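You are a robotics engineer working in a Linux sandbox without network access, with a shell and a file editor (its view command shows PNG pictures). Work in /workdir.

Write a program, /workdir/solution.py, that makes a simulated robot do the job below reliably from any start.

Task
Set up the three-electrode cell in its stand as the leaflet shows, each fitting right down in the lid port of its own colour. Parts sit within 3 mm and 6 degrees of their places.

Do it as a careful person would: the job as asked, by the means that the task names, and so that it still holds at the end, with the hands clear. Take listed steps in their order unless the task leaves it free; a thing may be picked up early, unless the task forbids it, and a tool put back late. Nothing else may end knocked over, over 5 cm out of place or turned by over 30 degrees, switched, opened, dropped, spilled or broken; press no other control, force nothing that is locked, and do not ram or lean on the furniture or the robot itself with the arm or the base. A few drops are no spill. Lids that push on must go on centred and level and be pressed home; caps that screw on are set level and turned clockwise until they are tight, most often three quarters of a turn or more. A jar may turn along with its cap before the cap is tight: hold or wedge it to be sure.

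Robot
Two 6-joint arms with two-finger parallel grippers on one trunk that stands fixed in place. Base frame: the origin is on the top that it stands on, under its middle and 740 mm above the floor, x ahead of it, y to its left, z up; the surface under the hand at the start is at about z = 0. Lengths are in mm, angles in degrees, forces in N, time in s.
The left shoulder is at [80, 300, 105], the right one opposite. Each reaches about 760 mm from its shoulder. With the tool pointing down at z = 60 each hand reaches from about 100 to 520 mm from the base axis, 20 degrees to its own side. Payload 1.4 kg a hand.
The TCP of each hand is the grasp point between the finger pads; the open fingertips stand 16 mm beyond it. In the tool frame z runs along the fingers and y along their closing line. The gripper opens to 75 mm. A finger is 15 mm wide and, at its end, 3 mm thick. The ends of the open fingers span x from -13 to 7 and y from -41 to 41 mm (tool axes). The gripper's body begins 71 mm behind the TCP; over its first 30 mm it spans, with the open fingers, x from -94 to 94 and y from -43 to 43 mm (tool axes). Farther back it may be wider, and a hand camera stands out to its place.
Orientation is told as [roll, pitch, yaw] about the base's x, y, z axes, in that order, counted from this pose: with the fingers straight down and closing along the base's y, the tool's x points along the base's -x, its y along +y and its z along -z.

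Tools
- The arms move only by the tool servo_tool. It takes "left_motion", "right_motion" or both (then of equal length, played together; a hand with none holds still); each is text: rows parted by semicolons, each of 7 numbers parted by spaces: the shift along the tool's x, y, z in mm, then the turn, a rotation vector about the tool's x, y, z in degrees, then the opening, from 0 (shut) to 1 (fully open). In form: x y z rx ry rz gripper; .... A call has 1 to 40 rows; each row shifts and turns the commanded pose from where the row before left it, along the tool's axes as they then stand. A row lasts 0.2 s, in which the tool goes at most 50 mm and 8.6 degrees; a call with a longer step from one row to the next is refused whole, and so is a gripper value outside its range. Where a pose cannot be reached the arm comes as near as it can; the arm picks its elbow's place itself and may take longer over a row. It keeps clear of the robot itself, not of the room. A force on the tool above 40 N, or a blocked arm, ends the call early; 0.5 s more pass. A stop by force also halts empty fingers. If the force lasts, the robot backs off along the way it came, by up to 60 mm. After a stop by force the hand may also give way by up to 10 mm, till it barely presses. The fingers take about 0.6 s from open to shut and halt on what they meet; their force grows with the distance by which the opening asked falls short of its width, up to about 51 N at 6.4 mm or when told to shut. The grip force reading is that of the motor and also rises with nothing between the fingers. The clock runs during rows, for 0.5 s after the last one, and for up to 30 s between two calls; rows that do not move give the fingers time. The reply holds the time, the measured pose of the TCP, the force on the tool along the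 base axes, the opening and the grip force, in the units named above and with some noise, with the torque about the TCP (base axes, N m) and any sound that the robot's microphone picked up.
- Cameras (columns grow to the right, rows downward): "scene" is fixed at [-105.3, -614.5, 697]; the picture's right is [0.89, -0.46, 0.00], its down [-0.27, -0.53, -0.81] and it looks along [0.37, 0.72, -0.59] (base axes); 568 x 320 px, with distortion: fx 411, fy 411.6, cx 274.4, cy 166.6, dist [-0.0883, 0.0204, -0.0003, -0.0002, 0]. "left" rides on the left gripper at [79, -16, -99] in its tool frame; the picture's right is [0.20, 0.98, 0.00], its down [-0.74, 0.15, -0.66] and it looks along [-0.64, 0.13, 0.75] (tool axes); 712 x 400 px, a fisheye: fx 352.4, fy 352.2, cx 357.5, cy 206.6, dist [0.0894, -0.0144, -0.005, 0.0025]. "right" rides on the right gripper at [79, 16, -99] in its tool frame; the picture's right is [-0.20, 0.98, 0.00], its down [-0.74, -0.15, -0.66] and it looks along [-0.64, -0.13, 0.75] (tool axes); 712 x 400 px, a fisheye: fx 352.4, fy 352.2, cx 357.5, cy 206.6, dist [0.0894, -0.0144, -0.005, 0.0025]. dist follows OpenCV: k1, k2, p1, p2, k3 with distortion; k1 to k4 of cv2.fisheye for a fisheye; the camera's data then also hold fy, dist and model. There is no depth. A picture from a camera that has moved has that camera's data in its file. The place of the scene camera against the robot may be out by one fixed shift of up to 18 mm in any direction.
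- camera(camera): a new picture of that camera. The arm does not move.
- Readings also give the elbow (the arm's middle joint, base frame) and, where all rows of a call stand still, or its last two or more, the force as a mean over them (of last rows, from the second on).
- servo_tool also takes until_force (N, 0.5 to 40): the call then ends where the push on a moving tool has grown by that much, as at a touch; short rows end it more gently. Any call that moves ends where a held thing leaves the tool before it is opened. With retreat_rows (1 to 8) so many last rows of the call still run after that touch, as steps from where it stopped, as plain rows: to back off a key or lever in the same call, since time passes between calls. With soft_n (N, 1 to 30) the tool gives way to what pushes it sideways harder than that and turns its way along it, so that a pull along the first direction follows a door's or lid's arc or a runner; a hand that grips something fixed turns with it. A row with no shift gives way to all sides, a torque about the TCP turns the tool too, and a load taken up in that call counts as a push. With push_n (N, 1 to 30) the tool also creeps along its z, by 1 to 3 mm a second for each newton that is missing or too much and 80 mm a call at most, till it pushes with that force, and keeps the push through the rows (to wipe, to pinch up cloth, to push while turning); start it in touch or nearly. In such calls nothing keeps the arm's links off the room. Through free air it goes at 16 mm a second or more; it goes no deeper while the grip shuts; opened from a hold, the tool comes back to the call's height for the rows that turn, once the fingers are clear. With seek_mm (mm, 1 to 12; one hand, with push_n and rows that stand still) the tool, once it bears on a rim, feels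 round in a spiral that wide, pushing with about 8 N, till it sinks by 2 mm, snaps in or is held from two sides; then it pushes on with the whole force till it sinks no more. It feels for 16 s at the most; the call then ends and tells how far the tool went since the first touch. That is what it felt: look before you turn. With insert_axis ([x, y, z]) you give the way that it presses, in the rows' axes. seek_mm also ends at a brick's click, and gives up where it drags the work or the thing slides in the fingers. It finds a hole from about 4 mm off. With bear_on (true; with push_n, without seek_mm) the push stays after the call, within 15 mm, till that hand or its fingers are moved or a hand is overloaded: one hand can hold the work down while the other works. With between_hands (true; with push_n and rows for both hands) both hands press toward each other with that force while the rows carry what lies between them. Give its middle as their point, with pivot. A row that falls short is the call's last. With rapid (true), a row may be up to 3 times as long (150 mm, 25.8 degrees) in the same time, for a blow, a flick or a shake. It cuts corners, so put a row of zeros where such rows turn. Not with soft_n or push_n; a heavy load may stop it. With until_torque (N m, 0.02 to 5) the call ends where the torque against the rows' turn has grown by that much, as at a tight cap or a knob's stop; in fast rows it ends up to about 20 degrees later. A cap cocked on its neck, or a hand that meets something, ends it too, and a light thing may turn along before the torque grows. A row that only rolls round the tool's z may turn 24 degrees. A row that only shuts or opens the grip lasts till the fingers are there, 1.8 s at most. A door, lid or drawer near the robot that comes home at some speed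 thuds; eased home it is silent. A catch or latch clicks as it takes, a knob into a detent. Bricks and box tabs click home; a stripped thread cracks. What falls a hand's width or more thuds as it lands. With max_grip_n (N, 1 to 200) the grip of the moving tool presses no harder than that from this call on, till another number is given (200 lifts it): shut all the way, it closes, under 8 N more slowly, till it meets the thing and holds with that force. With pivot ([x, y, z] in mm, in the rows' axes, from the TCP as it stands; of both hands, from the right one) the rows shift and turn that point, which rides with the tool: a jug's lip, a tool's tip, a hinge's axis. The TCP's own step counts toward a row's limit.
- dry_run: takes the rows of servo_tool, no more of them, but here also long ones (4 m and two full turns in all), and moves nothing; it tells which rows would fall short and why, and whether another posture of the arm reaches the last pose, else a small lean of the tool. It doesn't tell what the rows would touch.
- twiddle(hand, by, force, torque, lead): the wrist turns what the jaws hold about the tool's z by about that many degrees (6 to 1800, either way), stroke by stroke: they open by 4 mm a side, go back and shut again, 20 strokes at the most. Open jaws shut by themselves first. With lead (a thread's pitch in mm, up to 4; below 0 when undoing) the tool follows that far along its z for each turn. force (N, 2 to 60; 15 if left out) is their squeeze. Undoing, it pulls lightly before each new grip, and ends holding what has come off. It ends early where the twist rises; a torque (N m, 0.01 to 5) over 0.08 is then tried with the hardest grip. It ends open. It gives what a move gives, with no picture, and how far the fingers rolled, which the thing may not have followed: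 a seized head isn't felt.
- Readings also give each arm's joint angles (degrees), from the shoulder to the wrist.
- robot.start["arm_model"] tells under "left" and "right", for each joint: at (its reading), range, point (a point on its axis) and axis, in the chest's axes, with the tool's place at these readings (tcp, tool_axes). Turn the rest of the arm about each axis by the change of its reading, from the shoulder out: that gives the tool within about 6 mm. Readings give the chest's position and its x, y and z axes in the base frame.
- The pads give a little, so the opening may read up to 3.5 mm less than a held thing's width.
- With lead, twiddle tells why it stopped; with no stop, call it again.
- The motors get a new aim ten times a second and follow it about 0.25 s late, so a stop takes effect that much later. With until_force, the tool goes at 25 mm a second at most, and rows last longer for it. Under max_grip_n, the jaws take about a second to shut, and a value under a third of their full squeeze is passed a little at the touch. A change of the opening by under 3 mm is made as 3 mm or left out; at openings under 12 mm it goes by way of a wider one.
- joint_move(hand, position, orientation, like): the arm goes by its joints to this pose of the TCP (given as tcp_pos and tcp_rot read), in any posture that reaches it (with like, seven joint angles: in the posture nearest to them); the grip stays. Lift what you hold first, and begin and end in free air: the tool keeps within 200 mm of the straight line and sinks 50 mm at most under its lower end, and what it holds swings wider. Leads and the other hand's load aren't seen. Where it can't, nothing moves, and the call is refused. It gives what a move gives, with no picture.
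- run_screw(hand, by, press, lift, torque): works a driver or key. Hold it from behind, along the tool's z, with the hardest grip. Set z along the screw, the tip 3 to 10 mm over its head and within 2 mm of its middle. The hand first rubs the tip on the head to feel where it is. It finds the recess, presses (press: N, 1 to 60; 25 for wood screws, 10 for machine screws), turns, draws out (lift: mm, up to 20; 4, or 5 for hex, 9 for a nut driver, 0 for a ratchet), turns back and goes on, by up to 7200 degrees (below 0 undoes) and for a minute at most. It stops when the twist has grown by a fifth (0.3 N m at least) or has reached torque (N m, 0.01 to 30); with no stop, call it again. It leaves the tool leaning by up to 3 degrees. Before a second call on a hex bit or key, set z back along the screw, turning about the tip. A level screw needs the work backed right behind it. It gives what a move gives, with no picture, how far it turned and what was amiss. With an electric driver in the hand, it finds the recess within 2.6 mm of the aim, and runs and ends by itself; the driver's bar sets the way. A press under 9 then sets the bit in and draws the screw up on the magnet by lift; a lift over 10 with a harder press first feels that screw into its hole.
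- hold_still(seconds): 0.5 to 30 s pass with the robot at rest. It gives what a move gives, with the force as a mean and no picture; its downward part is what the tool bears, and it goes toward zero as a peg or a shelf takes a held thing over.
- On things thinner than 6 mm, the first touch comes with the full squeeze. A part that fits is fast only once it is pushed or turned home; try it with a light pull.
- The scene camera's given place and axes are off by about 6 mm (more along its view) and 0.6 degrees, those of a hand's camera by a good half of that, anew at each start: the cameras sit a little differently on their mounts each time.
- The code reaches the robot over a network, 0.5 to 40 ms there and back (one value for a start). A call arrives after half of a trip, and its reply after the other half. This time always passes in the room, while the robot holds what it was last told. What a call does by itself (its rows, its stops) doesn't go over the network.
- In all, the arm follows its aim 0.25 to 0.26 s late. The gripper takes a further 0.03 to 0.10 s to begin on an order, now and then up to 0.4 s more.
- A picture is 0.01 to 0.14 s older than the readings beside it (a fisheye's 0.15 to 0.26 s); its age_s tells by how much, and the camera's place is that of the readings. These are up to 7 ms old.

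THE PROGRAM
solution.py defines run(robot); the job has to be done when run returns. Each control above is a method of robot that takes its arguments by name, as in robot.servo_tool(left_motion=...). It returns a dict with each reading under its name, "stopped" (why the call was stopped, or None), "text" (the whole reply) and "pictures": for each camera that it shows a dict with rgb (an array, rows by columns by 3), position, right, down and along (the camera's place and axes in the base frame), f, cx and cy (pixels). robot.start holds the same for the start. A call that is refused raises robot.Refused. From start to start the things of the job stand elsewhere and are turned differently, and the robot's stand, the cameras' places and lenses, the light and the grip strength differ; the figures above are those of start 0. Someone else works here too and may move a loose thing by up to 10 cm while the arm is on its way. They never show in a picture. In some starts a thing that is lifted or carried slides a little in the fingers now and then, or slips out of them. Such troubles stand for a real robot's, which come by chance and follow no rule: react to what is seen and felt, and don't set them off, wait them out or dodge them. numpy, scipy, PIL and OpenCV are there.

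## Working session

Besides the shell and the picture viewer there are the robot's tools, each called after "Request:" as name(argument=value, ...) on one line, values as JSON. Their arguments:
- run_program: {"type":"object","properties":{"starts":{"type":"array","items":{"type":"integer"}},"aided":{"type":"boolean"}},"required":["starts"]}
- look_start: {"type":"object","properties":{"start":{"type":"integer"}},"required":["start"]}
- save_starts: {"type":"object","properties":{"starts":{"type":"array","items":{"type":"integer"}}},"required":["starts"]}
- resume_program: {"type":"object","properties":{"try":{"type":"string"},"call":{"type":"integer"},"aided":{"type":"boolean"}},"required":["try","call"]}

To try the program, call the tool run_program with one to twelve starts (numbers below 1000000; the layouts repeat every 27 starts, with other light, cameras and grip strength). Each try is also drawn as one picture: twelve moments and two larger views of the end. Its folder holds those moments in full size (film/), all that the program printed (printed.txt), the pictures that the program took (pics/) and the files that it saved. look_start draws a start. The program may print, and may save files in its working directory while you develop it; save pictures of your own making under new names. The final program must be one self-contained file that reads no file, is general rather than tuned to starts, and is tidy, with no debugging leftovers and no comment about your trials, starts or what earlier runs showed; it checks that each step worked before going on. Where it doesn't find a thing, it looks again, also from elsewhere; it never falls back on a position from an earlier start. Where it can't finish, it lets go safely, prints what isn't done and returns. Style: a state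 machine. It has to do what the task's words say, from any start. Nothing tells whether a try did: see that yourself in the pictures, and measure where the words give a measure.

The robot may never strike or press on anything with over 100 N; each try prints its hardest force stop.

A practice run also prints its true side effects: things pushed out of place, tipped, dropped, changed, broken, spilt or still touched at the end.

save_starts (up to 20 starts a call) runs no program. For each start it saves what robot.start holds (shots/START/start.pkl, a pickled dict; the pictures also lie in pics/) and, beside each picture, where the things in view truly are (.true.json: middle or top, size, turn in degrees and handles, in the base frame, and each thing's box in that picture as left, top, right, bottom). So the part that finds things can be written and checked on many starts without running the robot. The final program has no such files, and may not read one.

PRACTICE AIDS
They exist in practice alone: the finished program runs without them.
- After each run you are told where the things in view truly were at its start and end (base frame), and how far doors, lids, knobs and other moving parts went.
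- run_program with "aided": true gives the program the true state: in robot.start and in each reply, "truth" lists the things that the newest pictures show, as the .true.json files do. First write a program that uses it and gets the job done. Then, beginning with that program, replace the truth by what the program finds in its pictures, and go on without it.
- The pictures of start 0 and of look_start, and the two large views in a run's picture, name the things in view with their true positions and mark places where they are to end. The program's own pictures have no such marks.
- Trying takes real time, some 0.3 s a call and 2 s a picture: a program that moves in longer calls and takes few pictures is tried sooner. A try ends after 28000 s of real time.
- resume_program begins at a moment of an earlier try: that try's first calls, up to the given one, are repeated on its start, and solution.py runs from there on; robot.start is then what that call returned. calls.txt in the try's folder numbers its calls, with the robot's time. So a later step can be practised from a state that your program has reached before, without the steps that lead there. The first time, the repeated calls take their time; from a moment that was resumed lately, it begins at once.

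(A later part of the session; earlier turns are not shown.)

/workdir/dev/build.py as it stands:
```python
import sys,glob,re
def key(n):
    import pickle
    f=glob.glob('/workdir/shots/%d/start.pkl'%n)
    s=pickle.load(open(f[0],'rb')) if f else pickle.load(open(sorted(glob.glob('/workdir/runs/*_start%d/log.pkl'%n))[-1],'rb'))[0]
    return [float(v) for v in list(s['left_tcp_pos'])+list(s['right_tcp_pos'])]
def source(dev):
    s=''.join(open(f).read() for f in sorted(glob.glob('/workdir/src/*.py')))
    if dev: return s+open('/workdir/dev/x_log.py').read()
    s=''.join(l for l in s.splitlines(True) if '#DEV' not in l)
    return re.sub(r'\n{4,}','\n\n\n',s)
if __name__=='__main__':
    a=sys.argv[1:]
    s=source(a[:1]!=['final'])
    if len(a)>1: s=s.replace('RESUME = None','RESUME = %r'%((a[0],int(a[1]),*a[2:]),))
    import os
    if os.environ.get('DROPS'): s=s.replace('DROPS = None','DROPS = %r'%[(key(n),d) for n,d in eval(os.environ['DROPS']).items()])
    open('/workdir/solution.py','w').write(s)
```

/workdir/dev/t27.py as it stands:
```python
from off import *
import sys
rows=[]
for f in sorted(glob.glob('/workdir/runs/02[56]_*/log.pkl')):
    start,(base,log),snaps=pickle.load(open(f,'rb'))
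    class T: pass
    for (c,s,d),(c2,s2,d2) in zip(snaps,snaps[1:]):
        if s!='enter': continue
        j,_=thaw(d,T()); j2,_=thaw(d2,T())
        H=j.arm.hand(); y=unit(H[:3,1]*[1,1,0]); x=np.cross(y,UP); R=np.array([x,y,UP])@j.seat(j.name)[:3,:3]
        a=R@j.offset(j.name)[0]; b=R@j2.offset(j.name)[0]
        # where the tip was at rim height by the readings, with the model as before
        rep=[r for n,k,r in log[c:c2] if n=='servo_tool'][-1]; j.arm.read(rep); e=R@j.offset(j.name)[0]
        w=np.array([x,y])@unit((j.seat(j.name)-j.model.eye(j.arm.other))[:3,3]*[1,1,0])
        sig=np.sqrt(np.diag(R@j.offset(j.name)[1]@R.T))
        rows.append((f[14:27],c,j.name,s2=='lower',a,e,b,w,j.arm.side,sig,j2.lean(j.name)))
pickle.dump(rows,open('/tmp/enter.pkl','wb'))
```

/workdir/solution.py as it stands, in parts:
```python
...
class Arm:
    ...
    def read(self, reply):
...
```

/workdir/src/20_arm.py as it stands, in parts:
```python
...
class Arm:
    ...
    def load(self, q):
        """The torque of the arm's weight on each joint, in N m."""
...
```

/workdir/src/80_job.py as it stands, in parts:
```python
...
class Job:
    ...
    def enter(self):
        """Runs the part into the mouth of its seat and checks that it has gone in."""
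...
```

Request:
run_program(starts=[2013,2014,2016,2020,2022,2023,2026,2015], aided=true)

```text
start 2013: the program ran to its end; ended at 882 s after 359 calls; force stops 0; side effects: none; picture: runs/027_start2013/film.png
truly, at the start (base frame, mm): cell stand middle [201.0, 155.0, 18.0], turned 81.0 degrees; glass cell middle [296.0, 309.0, 35.0], turned 119.0 degrees; cell lid middle [273.0, 414.0, 10.0], turned 169.0 degrees; gas tube middle [192.0, -193.0, 66.0], turned -77.0 degrees; counter electrode middle [155.0, -38.0, 73.0], turned -77.0 degrees; reference electrode middle [183.0, -154.0, 80.0], turned -77.0 degrees; working electrode middle [164.0, -77.0, 87.0], turned -77.0 degrees; leaflet middle [520.0, 207.0, 133.0], turned -84.0 degrees; cap middle [610.0, -310.0, 129.0], turned -80.0 degrees; lab bottle middle [610.0, -310.0, 68.0], turned -80.0 degrees; conical flask middle [610.0, -430.0, 73.0], turned -90.0 degrees; electrode holder middle [174.0, -115.0, 39.0], turned -77.0 degrees; box of nitrile gloves middle [610.0, 650.0, 33.0], turned -86.0 degrees
truly, at the end (base frame, mm): cell stand middle [201.0, 155.0, 18.0], turned 81.0 degrees; glass cell middle [200.0, 156.0, 50.0], turned 72.0 degrees; cell lid middle [200.0, 155.0, 85.0], turned 81.0 degrees; port stopper middle [218.0, 153.0, 94.0], turned -53.0 degrees; gas tube middle [183.0, 158.0, 83.0], turned -83.0 degrees; counter electrode middle [197.0, 138.0, 90.0], turned -57.0 degrees; reference electrode middle [203.0, 172.0, 97.0], turned -40.0 degrees; working electrode middle [201.0, 155.0, 104.0], turned -91.0 degrees; electrode holder middle [174.0, -115.0, 39.0], turned -77.0 degrees; leaflet middle [520.0, 207.0, 133.0], turned -84.0 degrees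; cap middle [610.0, -310.0, 129.0], turned -80.0 degrees; conical flask middle [610.0, -430.0, 73.0], turned -90.0 degrees; lab bottle middle [610.0, -310.0, 68.0], turned -80.0 degrees
   MISPLACED cell [ 65. -62.] 6
Setback: the cell is not where it was.
   MISPLACED lid [62. 72.] -8
   TEXT 47 ["right hand out of reach, approached as far as the arm can: row 13 (row 13: the arm would meet the robot's body; short by 15.0 mm and 3.0 degrees)"]
Setback: the lid is not where it was.
   MISPLACED rack [ 66. -68.] 20
Setback: the rack is not where it was.
   MISPLACED stand [69. 40.] -9
   MISPLACED rack [ 67. -20.] 2
Setback: the rack is not where it was.
Setback: the green did not go in.
Setback: the green did not go in.
Setback: the green did not go in.
The cell is set up.
todo [] calls 359 pics 118 real 1466 cpu 147 MB 651 {'ser': 1068, 'cam': 226}

start 2014: the program ran to its end; ended at 617 s after 273 calls; force stops 0; side effects: none; picture: runs/027_start2014/film.png
truly, at the start (base frame, mm): cell stand middle [250.0, -317.0, 18.0], turned -114.0 degrees; glass cell middle [339.0, -178.0, 35.0], turned -12.0 degrees; cell lid middle [355.0, -17.0, 10.0], turned -53.0 degrees; reference electrode middle [199.0, -583.0, 80.0], turned -104.0 degrees; working electrode middle [219.0, -506.0, 87.0], turned -104.0 degrees; leaflet middle [541.0, -189.0, 133.0], turned -89.0 degrees; box of nitrile gloves middle [660.0, 200.0, 33.0], turned -86.0 degrees; electrode holder middle [209.0, -545.0, 39.0], turned -104.0 degrees
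truly, at the end (base frame, mm): cell stand middle [250.0, -317.0, 18.0], turned -114.0 degrees; glass cell middle [251.0, -318.0, 50.0], turned -49.0 degrees; cell lid middle [251.0, -319.0, 85.0], turned -114.0 degrees; port stopper middle [235.0, -312.0, 94.0], turned 2.0 degrees; gas tube middle [267.0, -326.0, 83.0], turned -33.0 degrees; counter electrode middle [258.0, -303.0, 90.0], turned -84.0 degrees; reference electrode middle [244.0, -335.0, 97.0], turned -48.0 degrees; working electrode middle [251.0, -319.0, 104.0], turned -43.0 degrees; electrode holder middle [209.0, -545.0, 39.0], turned -104.0 degrees; leaflet middle [541.0, -189.0, 133.0], turned -89.0 degrees
   MISPLACED stand [87. 39.] 9
Setback: the stand is not where it was.
   STOP 53 stopped in row 8 (right hand): the held thing left the tool; the commanded pose is now the measured one
   TEXT 53 ['stopped in row 8 (right hand): the held thing left the tool; the commanded pose is now the measured one']
Setback: the right arm stopped short (stopped in row 8 (right hand): the held thing left the tool; the commanded pose is now the measured one).
Setback: the lid is not where it was.
   MISPLACED stand [ 27. -12.] 2
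   MISPLACED rack [ 38. -13.] 0
   MISPLACED rack [13. -8.] -2
Setback: the rack is not where it was.
Setback: the red did not go in.
   MISPLACED rack [100.   7.] -21
Setback: the rack is not where it was.
The cell is set up.
todo [] calls 273 pics 103 real 1215 cpu 116 MB 692 {'ser': 861, 'cam': 212}

start 2016: the program ran to its end; ended at 629 s after 251 calls; force stops 0; side effects: none; picture: runs/027_start2016/film.png
truly, at the start (base frame, mm): cell stand middle [234.0, -291.0, 18.0], turned 174.0 degrees; glass cell middle [341.0, -166.0, 35.0], turned -8.0 degrees; cell lid middle [229.0, -108.0, 10.0], turned 123.0 degrees; gas tube middle [223.0, -613.0, 66.0], turned -111.0 degrees; counter electrode middle [280.0, -464.0, 73.0], turned -111.0 degrees; reference electrode middle [237.0, -576.0, 80.0], turned -111.0 degrees; leaflet middle [569.0, -203.0, 133.0], turned -72.0 degrees; box of nitrile gloves middle [660.0, 200.0, 33.0], turned -86.0 degrees; electrode holder middle [251.0, -538.0, 39.0], turned -111.0 degrees
truly, at the end (base frame, mm): cell stand middle [234.0, -291.0, 18.0], turned 174.0 degrees; glass cell middle [234.0, -291.0, 50.0], turned -52.0 degrees; cell lid middle [234.0, -291.0, 85.0], turned 174.0 degrees; port stopper middle [236.0, -274.0, 94.0], turned 14.0 degrees; gas tube middle [232.0, -308.0, 83.0], turned -111.0 degrees; counter electrode middle [251.0, -293.0, 90.0], turned -15.0 degrees; reference electrode middle [216.0, -289.0, 97.0], turned -51.0 degrees; working electrode middle [233.0, -291.0, 104.0], turned -87.0 degrees; electrode holder middle [251.0, -538.0, 39.0], turned -111.0 degrees; leaflet middle [569.0, -203.0, 133.0], turned -72.0 degrees
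   MISPLACED lid [ 8. 24.] -2
   MISPLACED stand [94. 11.] 11
   MISPLACED rack [ 77. -21.] 18
Setback: the rack is not where it was.
   MISPLACED stand [14. -5.] 1
   MISPLACED rack [ 13. -38.] 3
Setback: the rack is not where it was.
The cell is set up.
todo [] calls 251 pics 92 real 1212 cpu 128 MB 702 {'ser': 841, 'cam': 209}

start 2020: the program ran to its end; ended at 650 s after 243 calls; force stops 0; side effects: none; picture: runs/027_start2020/film.png
truly, at the start (base frame, mm): cell stand middle [313.0, 234.0, 18.0], turned -145.0 degrees; glass cell middle [554.0, 248.0, 35.0], turned -27.0 degrees; cell lid middle [499.0, 337.0, 10.0], turned 105.0 degrees; port stopper middle [339.0, 81.0, 77.0], turned -130.0 degrees; gas tube middle [287.0, 20.0, 66.0], turned -130.0 degrees; counter electrode middle [390.0, 142.0, 73.0], turned -130.0 degrees; reference electrode middle [313.0, 50.0, 80.0], turned -130.0 degrees; working electrode middle [364.0, 111.0, 87.0], turned -130.0 degrees; cap middle [283.0, -368.0, 129.0], turned -125.0 degrees; lab bottle middle [283.0, -368.0, 68.0], turned -125.0 degrees; electrode holder middle [339.0, 81.0, 39.0], turned -130.0 degrees; leaflet middle [564.0, 20.0, 133.0], turned -137.0 degrees; conical flask middle [198.0, -453.0, 73.0], turned -135.0 degrees
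truly, at the end (base frame, mm): cell stand middle [313.0, 234.0, 18.0], turned -145.0 degrees; glass cell middle [313.0, 234.0, 50.0], turned -40.0 degrees; cell lid middle [313.0, 233.0, 85.0], turned -144.0 degrees; port stopper middle [303.0, 247.0, 94.0], turned -17.0 degrees; gas tube middle [323.0, 219.0, 83.0], turned -29.0 degrees; counter electrode middle [327.0, 244.0, 90.0], turned -71.0 degrees; reference electrode middle [298.0, 223.0, 97.0], turned -104.0 degrees; working electrode middle [313.0, 234.0, 104.0], turned -97.0 degrees; cap middle [283.0, -368.0, 129.0], turned -125.0 degrees; lab bottle middle [283.0, -368.0, 68.0], turned -125.0 degrees; conical flask middle [198.0, -453.0, 73.0], turned -135.0 degrees; electrode holder middle [339.0, 81.0, 39.0], turned -130.0 degrees
   MISPLACED cell [-18.   8.] 3
   MISPLACED stand [-10.  59.] 10
   MISPLACED rack [41. 44.] -10
   MISPLACED rack [ 7. -4.] -1
   MISPLACED stand [54. 78.] 6
The cell is set up.
todo [] calls 243 pics 86 real 1167 cpu 140 MB 676 {'ser': 809, 'cam': 191}

start 2022: the program ran to its end; ended at 1092 s after 453 calls; force stops 0; side effects: none; picture: runs/027_start2022/film.png
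truly, at the start (base frame, mm): cell stand middle [282.0, -346.0, 18.0], turned -1.0 degrees; glass cell middle [301.0, -160.0, 35.0], turned -149.0 degrees; port stopper middle [247.0, -574.0, 77.0], turned -117.0 degrees; gas tube middle [210.0, -645.0, 66.0], turned -117.0 degrees; counter electrode middle [284.0, -503.0, 73.0], turned -117.0 degrees; reference electrode middle [229.0, -609.0, 80.0], turned -117.0 degrees; working electrode middle [265.0, -538.0, 87.0], turned -117.0 degrees; leaflet middle [535.0, -224.0, 133.0], turned -91.0 degrees; box of nitrile gloves middle [660.0, 200.0, 33.0], turned -86.0 degrees; electrode holder middle [247.0, -574.0, 39.0], turned -117.0 degrees
truly, at the end (base frame, mm): cell stand middle [282.0, -346.0, 18.0], turned -1.0 degrees; glass cell middle [282.0, -346.0, 50.0], turned 172.0 degrees; cell lid middle [283.0, -346.0, 85.0], turned -1.0 degrees; port stopper middle [283.0, -364.0, 94.0], turned -5.0 degrees; gas tube middle [284.0, -329.0, 83.0], turned -106.0 degrees; counter electrode middle [266.0, -346.0, 90.0], turned -59.0 degrees; reference electrode middle [300.0, -346.0, 97.0], turned -69.0 degrees; working electrode middle [283.0, -346.0, 104.0], turned -69.0 degrees; electrode holder middle [247.0, -574.0, 39.0], turned -117.0 degrees; leaflet middle [535.0, -224.0, 133.0], turned -91.0 degrees
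   LET GO ('lid', 'carry', 0.5) [294.5, -233.3, 155.7]
   STOP 47 test: let go
Setback: the right arm stopped short (test: let go).
Setback: the lid is not where it was.
   LET GO ('red', 'carry', 0.3) [282.7, -434.3, 216.1]
   STOP 151 test: let go
Setback: the right arm stopped short (test: let go).
Setback: the red is not where it was.
Setback: the red did not go in.
Setback: the red did not go in.
Setback: the red did not go in.
   TRUTH moved 389 gas tube [282.0, -329.0, 83.0] [284.0, -329.0, 83.0] 1
   TRUTH moved 389 counter electrode [264.0, -346.0, 90.0] [266.0, -346.0, 90.0] 1
Setback: the blue did not go in.
The cell is set up.
todo [] calls 448 pics 140 real 1969 cpu 185 MB 724 {'ser': 1480, 'cam': 277}

start 2023: the program ran to its end; ended at 818 s after 325 calls; force stops 0; side effects: none; picture: runs/027_start2023/film.png
truly, at the start (base frame, mm): cell stand middle [259.0, -272.0, 18.0], turned -8.0 degrees; glass cell middle [315.0, -137.0, 35.0], turned -44.0 degrees; cell lid middle [53.0, -116.0, 10.0], turned -51.0 degrees; port stopper middle [199.0, -487.0, 77.0], turned -122.0 degrees; gas tube middle [156.0, -555.0, 66.0], turned -122.0 degrees; counter electrode middle [241.0, -419.0, 73.0], turned -122.0 degrees; reference electrode middle [178.0, -521.0, 80.0], turned -122.0 degrees; working electrode middle [220.0, -453.0, 87.0], turned -122.0 degrees; leaflet middle [540.0, -270.0, 133.0], turned -78.0 degrees; box of nitrile gloves middle [610.0, 250.0, 33.0], turned -86.0 degrees; electrode holder middle [199.0, -487.0, 39.0], turned -122.0 degrees
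truly, at the end (base frame, mm): cell stand middle [259.0, -272.0, 18.0], turned -8.0 degrees; glass cell middle [260.0, -272.0, 50.0], turned -74.0 degrees; cell lid middle [259.0, -272.0, 85.0], turned -9.0 degrees; port stopper middle [257.0, -289.0, 94.0], turned -63.0 degrees; gas tube middle [262.0, -255.0, 83.0], turned 21.0 degrees; counter electrode middle [242.0, -270.0, 90.0], turned -69.0 degrees; reference electrode middle [277.0, -275.0, 97.0], turned -53.0 degrees; working electrode middle [259.0, -272.0, 104.0], turned 114.0 degrees; electrode holder middle [199.0, -487.0, 39.0], turned -122.0 degrees; leaflet middle [540.0, -270.0, 133.0], turned -78.0 degrees; box of nitrile gloves middle [610.0, 250.0, 33.0], turned -86.0 degrees
   LET GO ('black', 'carry', 0.6) [275.3, -379.1, 167.0]
   STOP 74 test: let go
Setback: the right arm stopped short (test: let go).
Setback: the black is not where it was.
   LET GO ('green', 'carry', 0.4) [255.1, -350.7, 274.8]
   STOP 207 test: let go
Setback: the right arm stopped short (test: let go).
Setback: the green is not where it was.
The cell is set up.
todo [] calls 321 pics 107 real 1455 cpu 157 MB 707 {'ser': 1049, 'cam': 218}

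start 2026: the program ran to its end; ended at 930 s after 370 calls; force stops 0; side effects: none; picture: runs/027_start2026/film.png
truly, at the start (base frame, mm): cell stand middle [353.0, 225.0, 18.0], turned 118.0 degrees; glass cell middle [501.0, 261.0, 35.0], turned -131.0 degrees; cell lid middle [511.0, 386.0, 10.0], turned 138.0 degrees; gas tube middle [146.0, 14.0, 66.0], turned -152.0 degrees; counter electrode middle [288.0, 88.0, 73.0], turned -152.0 degrees; reference electrode middle [181.0, 32.0, 80.0], turned -152.0 degrees; working electrode middle [252.0, 70.0, 87.0], turned -152.0 degrees; cap middle [283.0, -368.0, 129.0], turned -125.0 degrees; lab bottle middle [283.0, -368.0, 68.0], turned -125.0 degrees; conical flask middle [198.0, -453.0, 73.0], turned -135.0 degrees; leaflet middle [614.0, 62.0, 133.0], turned -149.0 degrees; electrode holder middle [217.0, 51.0, 39.0], turned -152.0 degrees
truly, at the end (base frame, mm): cell stand middle [353.0, 225.0, 18.0], turned 118.0 degrees; glass cell middle [353.0, 226.0, 50.0], turned -129.0 degrees; cell lid middle [353.0, 226.0, 85.0], turned 118.0 degrees; port stopper middle [368.0, 234.0, 94.0], turned -19.0 degrees; gas tube middle [337.0, 218.0, 83.0], turned 116.0 degrees; counter electrode middle [361.0, 210.0, 90.0], turned -89.0 degrees; reference electrode middle [345.0, 241.0, 97.0], turned 28.0 degrees; working electrode middle [353.0, 226.0, 104.0], turned -154.0 degrees; cap middle [283.0, -368.0, 129.0], turned -125.0 degrees; lab bottle middle [283.0, -368.0, 68.0], turned -125.0 degrees; conical flask middle [198.0, -453.0, 73.0], turned -135.0 degrees; electrode holder middle [217.0, 51.0, 39.0], turned -152.0 degrees
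   TRUTH moved 101 cell lid [353.0, 224.0, 85.0] [353.0, 226.0, 85.0] 0
   LET GO ('yellow', 'carry', 0.4) [205.5, 99.4, 228.9]
   STOP 115 test: let go
Setback: the left arm stopped short (test: let go).
Setback: the yellow is not where it was.
   TRUTH moved 154 port stopper [367.0, 234.0, 94.0] [368.0, 232.0, 94.0] 0
   TRUTH moved 156 cell lid [351.0, 226.0, 85.0] [353.0, 225.0, 85.0] 0
   LET GO ('blue', 'carry', 0.7) [329.1, 201.6, 269.5]
   STOP 220 test: let go
Setback: the left arm stopped short (test: let go).
Setback: the blue is not where it was.
Setback: the blue did not go in.
   TRUTH moved 309 port stopper [370.0, 233.0, 94.0] [368.0, 232.0, 94.0] 0
   TRUTH moved 309 gas tube [338.0, 220.0, 83.0] [337.0, 218.0, 83.0] 0
   TRUTH moved 312 port stopper [368.0, 232.0, 94.0] [367.0, 234.0, 94.0] 0
The cell is set up.
todo [] calls 366 pics 119 real 1577 cpu 184 MB 664 {'ser': 1126, 'cam': 232}

start 2015: the program ran to its end; ended at 757 s after 272 calls; force stops 0; side effects: none; picture: runs/027_start2015/film.png
truly, at the start (base frame, mm): cell stand middle [225.0, -234.0, 18.0], turned -57.0 degrees; glass cell middle [202.0, -50.0, 35.0], turned -111.0 degrees; cell lid middle [313.0, -67.0, 10.0], turned -12.0 degrees; port stopper middle [291.0, -459.0, 77.0], turned -90.0 degrees; gas tube middle [291.0, -539.0, 66.0], turned -90.0 degrees; counter electrode middle [292.0, -379.0, 73.0], turned -90.0 degrees; reference electrode middle [291.0, -499.0, 80.0], turned -90.0 degrees; working electrode middle [291.0, -419.0, 87.0], turned -83.0 degrees; electrode holder middle [291.0, -459.0, 39.0], turned -90.0 degrees; box of nitrile gloves middle [610.0, 250.0, 33.0], turned -86.0 degrees; leaflet middle [467.0, -371.0, 133.0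], turned -92.0 degrees
truly, at the end (base frame, mm): cell stand middle [225.0, -234.0, 18.0], turned -57.0 degrees; glass cell middle [225.0, -234.0, 50.0], turned -175.0 degrees; cell lid middle [225.0, -235.0, 85.0], turned -57.0 degrees; port stopper middle [211.0, -244.0, 94.0], turned 16.0 degrees; gas tube middle [240.0, -225.0, 83.0], turned 33.0 degrees; counter electrode middle [216.0, -220.0, 90.0], turned -74.0 degrees; reference electrode middle [308.0, -538.0, 13.0], turned 25.0 degrees; working electrode middle [291.0, -419.0, 87.0], turned -83.0 degrees; electrode holder middle [291.0, -459.0, 39.0], turned -90.0 degrees; leaflet middle [467.0, -371.0, 133.0], turned -92.0 degrees; box of nitrile gloves middle [610.0, 250.0, 33.0], turned -86.0 degrees
   LET GO ('blue', 'carry', 0.25) [314.5, -461.5, 231.6]
   STOP 168 test: let go
Setback: the right arm stopped short (test: let go).
Setback: the blue is not where it was.
Setback: the blue is not to be found.
Setback: the blue is not to be found.
Setback: the blue is not to be found.
Not done: blue, green.
todo ['blue', 'green'] calls 270 pics 107 real 1276 cpu 186 MB 625 {'ser': 839, 'cam': 218}
```

```bash
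cd /workdir; python3 dev/build.py final; wc solution.py; awk 'length>120' solution.py | wc -l; awk 'length>120 {print FNR": "length}' solution.py | tr '\n' ' '; python3 - <<'EOF'
import ast,re
s=open('/workdir/solution.py').read(); t=ast.parse(s)
for f in ast.walk(t):
    if isinstance(f,(ast.FunctionDef,ast.ClassDef)):
        if len(re.findall(r'\b%s\b'%f.name,s))<2: print('unused def',f.name)
    if isinstance(f,ast.FunctionDef):
        st={n.id for n in ast.walk(f) if isinstance(n,ast.Name) and isinstance(n.ctx,ast.Store)}|{a.arg for a in f.args.args}
        ld={n.id for n in ast.walk(f) if isinstance(n,ast.Name) and isinstance(n.ctx,ast.Load)}
        if st-ld-{'_','self'}: print('unused local',f.name,st-ld-{'_'})
at={n.attr for n in ast.walk(t) if isinstance(n,ast.Attribute) and isinstance(n.ctx,ast.Store)}-{n.attr for n in ast.walk(t) if isinstance(n,ast.Attribute) and isinstance(n.ctx,ast.Load)}
print('attrs',at)
g={n.id for x in t.body if isinstance(x,ast.Assign) for n in ast.walk(x) if isinstance(n,ast.Name) and isinstance(n.ctx,ast.Store)}
print([n for n in g if len(re.findall(r'\b%s\b'%n,s))<2])
print([f.name for f in ast.walk(t) if isinstance(f,(ast.FunctionDef,ast.ClassDef)) and not ast.get_docstring(f) and f.name!='__init__'])
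EOF
grep -n "self.reply\|\.force\b" solution.py
```

```text
  2035  13583 104929 solution.py
44
141: 125 206: 121 276: 141 303: 125 358: 122 359: 123 445: 122 468: 128 471: 121 479: 134 485: 121 520: 124 535: 133 537: 129 601: 129 603: 126 607: 134 638: 125 678: 124 682: 135 717: 122 765: 131 800: 123 825: 131 845: 133 847: 131 853: 135 889: 125 944: 121 1213: 125 1268: 123 1276: 127 1374: 133 1435: 121 1440: 121 1586: 129 1713: 124 1716: 122 1729: 132 1743: 122 1751: 121 1758: 127 1782: 125 2010: 125 attrs {'reply'}
[]
['shift', 'turn', 'inv', 'unsmall', 'norm', 'unit', 'wrap', 'upright', 'yaw_of', 'lean_of', 'lying', 'camera_pose', 'distances', 'effort', 'circle', 'mirrored', 'stand_shape', 'lid_shape', 'cell_shape', 'rack_shape', 'fingers_shape', 'root', 'fitting_part', 'balls_of', 'run', 'read', 'fk', 'hand', 'lens_seat', 'pixel', 'ray', 'holds', 'gripper_mask', 'usable', 'cylinder', 'box', 'section', 'samples', 'placed', 'pose', 'eye', 'linearise', 'loosen', 'children', 'save', 'restore', 'fit', 'sighting', 'take_in', 'agrees', 'lens', 'run', 'thing', 'part', 'place', 'seat', 'in_hand', 'lean', 'holding', 'ramp', 'fingers', 'tip']
170:        self.reply = reply
179:        self.force = np.array(reply[self.side + "_contact_force"])
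1346:        self.width, self.openings, self.force, self.tilt = width, openings, force, tilt
1843:        arm.grip(0, part.force)
```

```bash
cd /workdir/dev; sed -i 's/02\[56\]_/02[567]_/' t27.py; sed -i "s/rows.append((f\[14:27\]/dist=norm((j.seat(j.name)-j.model.eye(j.arm.other))[:3,3]); tilt=180-lean_of(H)\/RAD; rad=norm(H[:2,3]-j.arm.base[:2]); rows.append((f[14:27]/; s/j2.lean(j.name)))/j2.lean(j.name),dist,tilt,rad,j.setbacks,j.arm.q\/RAD))/" t27.py; python3 t27.py; cat > t29.py <<'EOF'
import pickle,numpy as np
np.set_printoptions(suppress=True,precision=2,linewidth=200)
rows=[r for r in pickle.load(open('/tmp/enter.pkl','rb')) if r[2] in 'yellow red blue green']
ok=np.array([r[3] for r in rows]); print(ok.sum(),len(ok))
F=dict(sightx=[r[7][0] for r in rows],abssx=[abs(r[7][0]) for r in rows],dist=[r[11] for r in rows],tilt=[r[12] for r in rows],rad=[r[13] for r in rows],setb=[r[14]+1e-3*k for k,r in enumerate(rows)],
 bx=[r[4][0] for r in rows],by=[r[4][1] for r in rows],bz=[r[4][2] for r in rows],b=[np.hypot(*r[4][:2]) for r in rows],ey=[r[5][1] for r in rows],q4=[abs(r[15][4]) for r in rows],q5=[abs(r[15][5]) for r in rows],q3=[r[15][3] for r in rows])
for k,v in F.items():
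    v=np.array(v); o=np.argsort(v)
    print(k,' | '.join('%.2f..%.2f: %d/%d'%(v[p].min(),v[p].max(),(~ok[p]).sum(),len(p)) for p in np.array_split(o,4)))
EOF
python3 t29.py
```

```text
96 122
sightx -1.00..-0.48: 7/31 | -0.47..0.03: 6/31 | 0.03..0.41: 9/30 | 0.43..1.00: 4/30
abssx 0.00..0.26: 8/31 | 0.27..0.47: 7/31 | 0.47..0.70: 4/30 | 0.70..1.00: 7/30
dist 165.67..248.64: 8/31 | 249.37..282.06: 5/31 | 282.26..321.58: 7/30 | 322.91..408.62: 6/30
tilt 17.41..27.20: 6/31 | 27.34..28.35: 6/31 | 28.36..43.72: 4/30 | 43.73..89.63: 10/30
rad 153.40..192.61: 5/31 | 195.77..222.15: 5/31 | 224.20..274.82: 8/30 | 281.19..531.91: 8/30
setb 0.00..0.04: 5/31 | 0.04..0.08: 6/31 | 0.08..1.07: 4/30 | 1.07..6.12: 11/30
bx -1.40..-0.35: 8/31 | -0.31..-0.04: 9/31 | -0.02..0.31: 4/30 | 0.33..2.30: 5/30
by -1.90..-0.45: 7/31 | -0.43..-0.11: 7/31 | -0.11..0.32: 6/30 | 0.35..12.39: 6/30
bz 64.32..65.65: 7/31 | 65.70..66.08: 7/31 | 66.09..66.60: 3/30 | 66.63..72.11: 9/30
b 0.06..0.44: 4/31 | 0.44..0.66: 8/31 | 0.68..0.89: 9/30 | 0.90..12.60: 5/30
ey -1.43..-0.38: 8/31 | -0.37..0.10: 6/31 | 0.11..0.55: 4/30 | 0.55..11.22: 8/30
q4 0.01..0.62: 3/31 | 0.62..1.57: 10/31 | 1.70..13.30: 6/30 | 13.42..82.33: 7/30
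q5 0.02..1.11: 9/31 | 1.17..3.09: 4/31 | 3.20..13.44: 7/30 | 15.48..63.79: 6/30
q3 -31.94..61.34: 12/31 | 61.67..69.09: 3/31 | 69.17..73.01: 6/30 | 73.01..78.75: 5/30
```

```bash
cd /workdir; cp -r src /tmp/src_027; cp solution.py /tmp/final_027.py; awk 'length>120 && !/#DEV/ {print FILENAME":"FNR":"$0}' src/*.py | sed 's/^src\/\([0-9]*\)_[a-z]*.py/\1/'
```

```text
20:29:ERROR_MEAN = ERROR_UNITS * np.r_[0, 0, 0, 0, -0.9, 0, [0] * 6, 0, 0.3, 0, 0.25, 0.2, 0, 0, 0.04, 0.06, 0.3, 0.4, 0, [0] * 15]
20:94:        bent = q + error[..., ZERO] + error[..., REST] + error[..., PLAY] * np.tanh(load / 0.1) + error[..., GIVE] * load
20:164:        inside = (z < 17) & (z > -75) & (x < near + 1) & (x > far - 1) & (np.abs(np.abs(y) - (self.width + thick) / 2 - 1) < thick / 2 + 0.5)
20:191:        """Rows along a dense line of joint angles, easing in and out and dwelling so many rows at each; speed is in mm/s."""
20:246:        """Backs off against axis and runs in again, so that a point on the tool comes to rest where the tool at T has it,
20:247:        or passes there and goes on beyond. Joints start with a jerk, so each one either gets a run-up or is left alone."""
30:55:        return (distances(centres, self.others[len(POLE):, :3]) - radii[:, None] - self.others[len(POLE):, 3]).min((1, 2))
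30:78:        return np.concatenate([np.linspace(a, b, int(np.abs(b - a).max() / RAD) + 2)[1:] for a, b in zip(corners, corners[1:])])
30:81:        """The corners of a free way over one or two stops, or None. They lie around its ends or stray by about reach."""
30:89:            stops = arm.ik(shift(places) @ turn(2, yaw_of(T) - yaw_of(level) + RNG.normal(0, 0.15, n)) @ shift(-level[:3, 3]) @ level)
30:95:        leave, arrive = stops[self.passable(start[None], stops, margin)], stops[self.passable(stops, goal[None], margin)]
40:19:        return X[..., :2] * (t * (1 + t2 * (k[0] + t2 * (k[1] + t2 * (k[2] + t2 * k[3])))) / r)[..., None] * self.f + self.c
40:34:        parts = [[(x, side * (width / 2 + y), z) for z, near, far, thick in FINGER[k:k + 2] for x in (near, far) for y in (0, thick)]
40:36:        parts += [[(x, y, z) for x, z in ((-80, -58), (12, -58), (12, -90)) for y in (y0, y0 + 20)] for y0 in range(-70, 70, 20)]
40:100:                BLUE: ramp(np.minimum(b - g, b - r - 0.05), 0.06, 0.22), YELLOW: ramp(np.minimum(g - b, r - b - 0.2), 0.25, 0.5),
40:102:                BARE: ramp(g - b, 0.06, 0.025) * ramp(b - r, -0.2, -0.1) * ramp(b - g, 0.16, 0.08) * ramp(bright, -0.9, -0.6)}
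40:106:        maps[GLASS] = plain * ramp(g - b, 0.015, 0.06) * ramp(bright, -0.3, -0.1) * ramp(bright, 0.5, 0.3) * ramp(b - r, -0.32, -0.22)
45:30:        self.stands(spots, range(0, 180, 8), upright(0, 0, r, [0, np.pi]) @ turn(1, lean * RAD) @ shift([0, 0, -length / 2]))
45:70:        shows = np.where(E[:, 16] > 0, (one * two < 0) & (np.minimum(abs(one), abs(two)) > 0.03), (one > 0.1) & (two > 0.1))
45:74:            a = np.arctan2(eye[1], eye[0]) + np.repeat([1, -1], len(self.sides)) * np.arccos(np.minimum(r / (norm(eye[:2]) + 1e-6), 1))
45:109:# The fittings in the leaflet's order: their ports on the lid, slots along the rack, heights and lengths below the collar.
45:157:    s.stands([(GLASS, circle(20, 4, 10)), (GLASS, circle(22, 40, 8)), (GLASS, circle(26, 69, 10)), (BARE, circle(35, 0, 16))], [0])
45:192:        s.stands([(DARK, [(0, 0, z) for z in (8, 20, 25, 30)]), (BARE, circle(15, 25, 8))], [0], [shift(SHAFT[name] * UP)])
45:217:SHAPES = dict(stand=stand_shape(), lid=lid_shape(), rack=rack_shape(), **{name: fitting_shape(name) for name in list(PORTS)[::-1]},
50:19:        at = middle[:, None, None] + s[:, None, None] * normal[:, None, None] + np.linspace(-1, 1, 5)[:, None] * along[:, None, None]
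50:21:        return cv2.remap(view.image, at, None, cv2.INTER_CUBIC, borderMode=cv2.BORDER_REPLICATE).reshape(len(uv), -1, 5, 3).mean(2)
50:27:    strength = np.where((looks == LINE)[:, None], level[:, 3:-3] - (level[:, :-6] + level[:, 6:]) / 2, level[:, 2:-4] - level[:, 4:-2])
50:63:        slope = np.einsum("kni,ni->kn", view.slope(blur).reshape(-1, 6)[at[..., 1] * view.lens.size[0] + at[..., 0]], weight)
50:119:        """The support among the samples of some looks; if there are few of them, the missing ones count as otherwise."""
60:110:        fit = Fit(view, thing.shape, M, spread + BLUR, lambda X: self.free_sight(view.arm, eye[:3, 3], apply(eye, X), thing))
60:165:                    about = thing.name == "stand" and was is not None and abs(wrap(yaw_of(pose) - yaw_of(was))) > np.pi / 2
60:173:        fits = sorted([pair for pair in fits if pair[0].holds], key=lambda pair: -pair[0].support - pair[0].backing(LINE, ROD))
70:40:        return np.array([(0, 0, z, 3) for z in np.arange(3 - SHAFT[name], top + 6, 6)] + [(0, 0, z, 6) for z in (6, top - 6)], float)
70:101:            merit[ok] = np.where(gap > 1.5, 1.5 * np.minimum(gap, 10) + 0.6 * np.minimum(clear[top], 22) + ease, -np.inf)
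70:106:        """For taking a part from the pose W to a seat on the thing under: the best arm, the part's pose in its hand, the
80:65:            spot = self.plan.free_spot(self.name, self.place(self.name)) @ turn(2, yaw * RAD) @ shift(W[:3, 3] * [-1, -1, 0]) @ W
80:192:        self.arm.stroke(self.over_seat(self.part.depth + HOVER), apply(self.in_hand(), [tip_of(self.name)])[0], -UP, beyond)
80:195:        """Allows for the play of the cell in its stand and of the parts in their seats, after one of them was touched."""
80:208:        merit = np.minimum(heights - least, 0) + np.minimum(self.plan.room(arm, others=[]).clearance(postures), 12) - heights / 1000
80:222:                self.examine(arm, apply(self.model.pose(self.things["stand"]), [(x, 57 * side, 8) for x in (0, -60, 60)]))
80:231:            self.model.put(self.thing, None, local @ self.twist if self.name == "lid" else local, resting(local, NUDGED))
80:239:        return offset[2] < 2 and self.lean(name) < 4 and (name not in ("lid", "blue") or abs(self.lid_astray()[1]) < 4.5 * RAD)
80:263:        """Takes up the next part and decides how to grip it. If no grip gets it to its place, it is brought nearer first."""
80:503:                seen = self.examine(watcher, apply(self.seat(self.name), circle(8, self.part.grips[0][0], 4))).get(self.name)
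```

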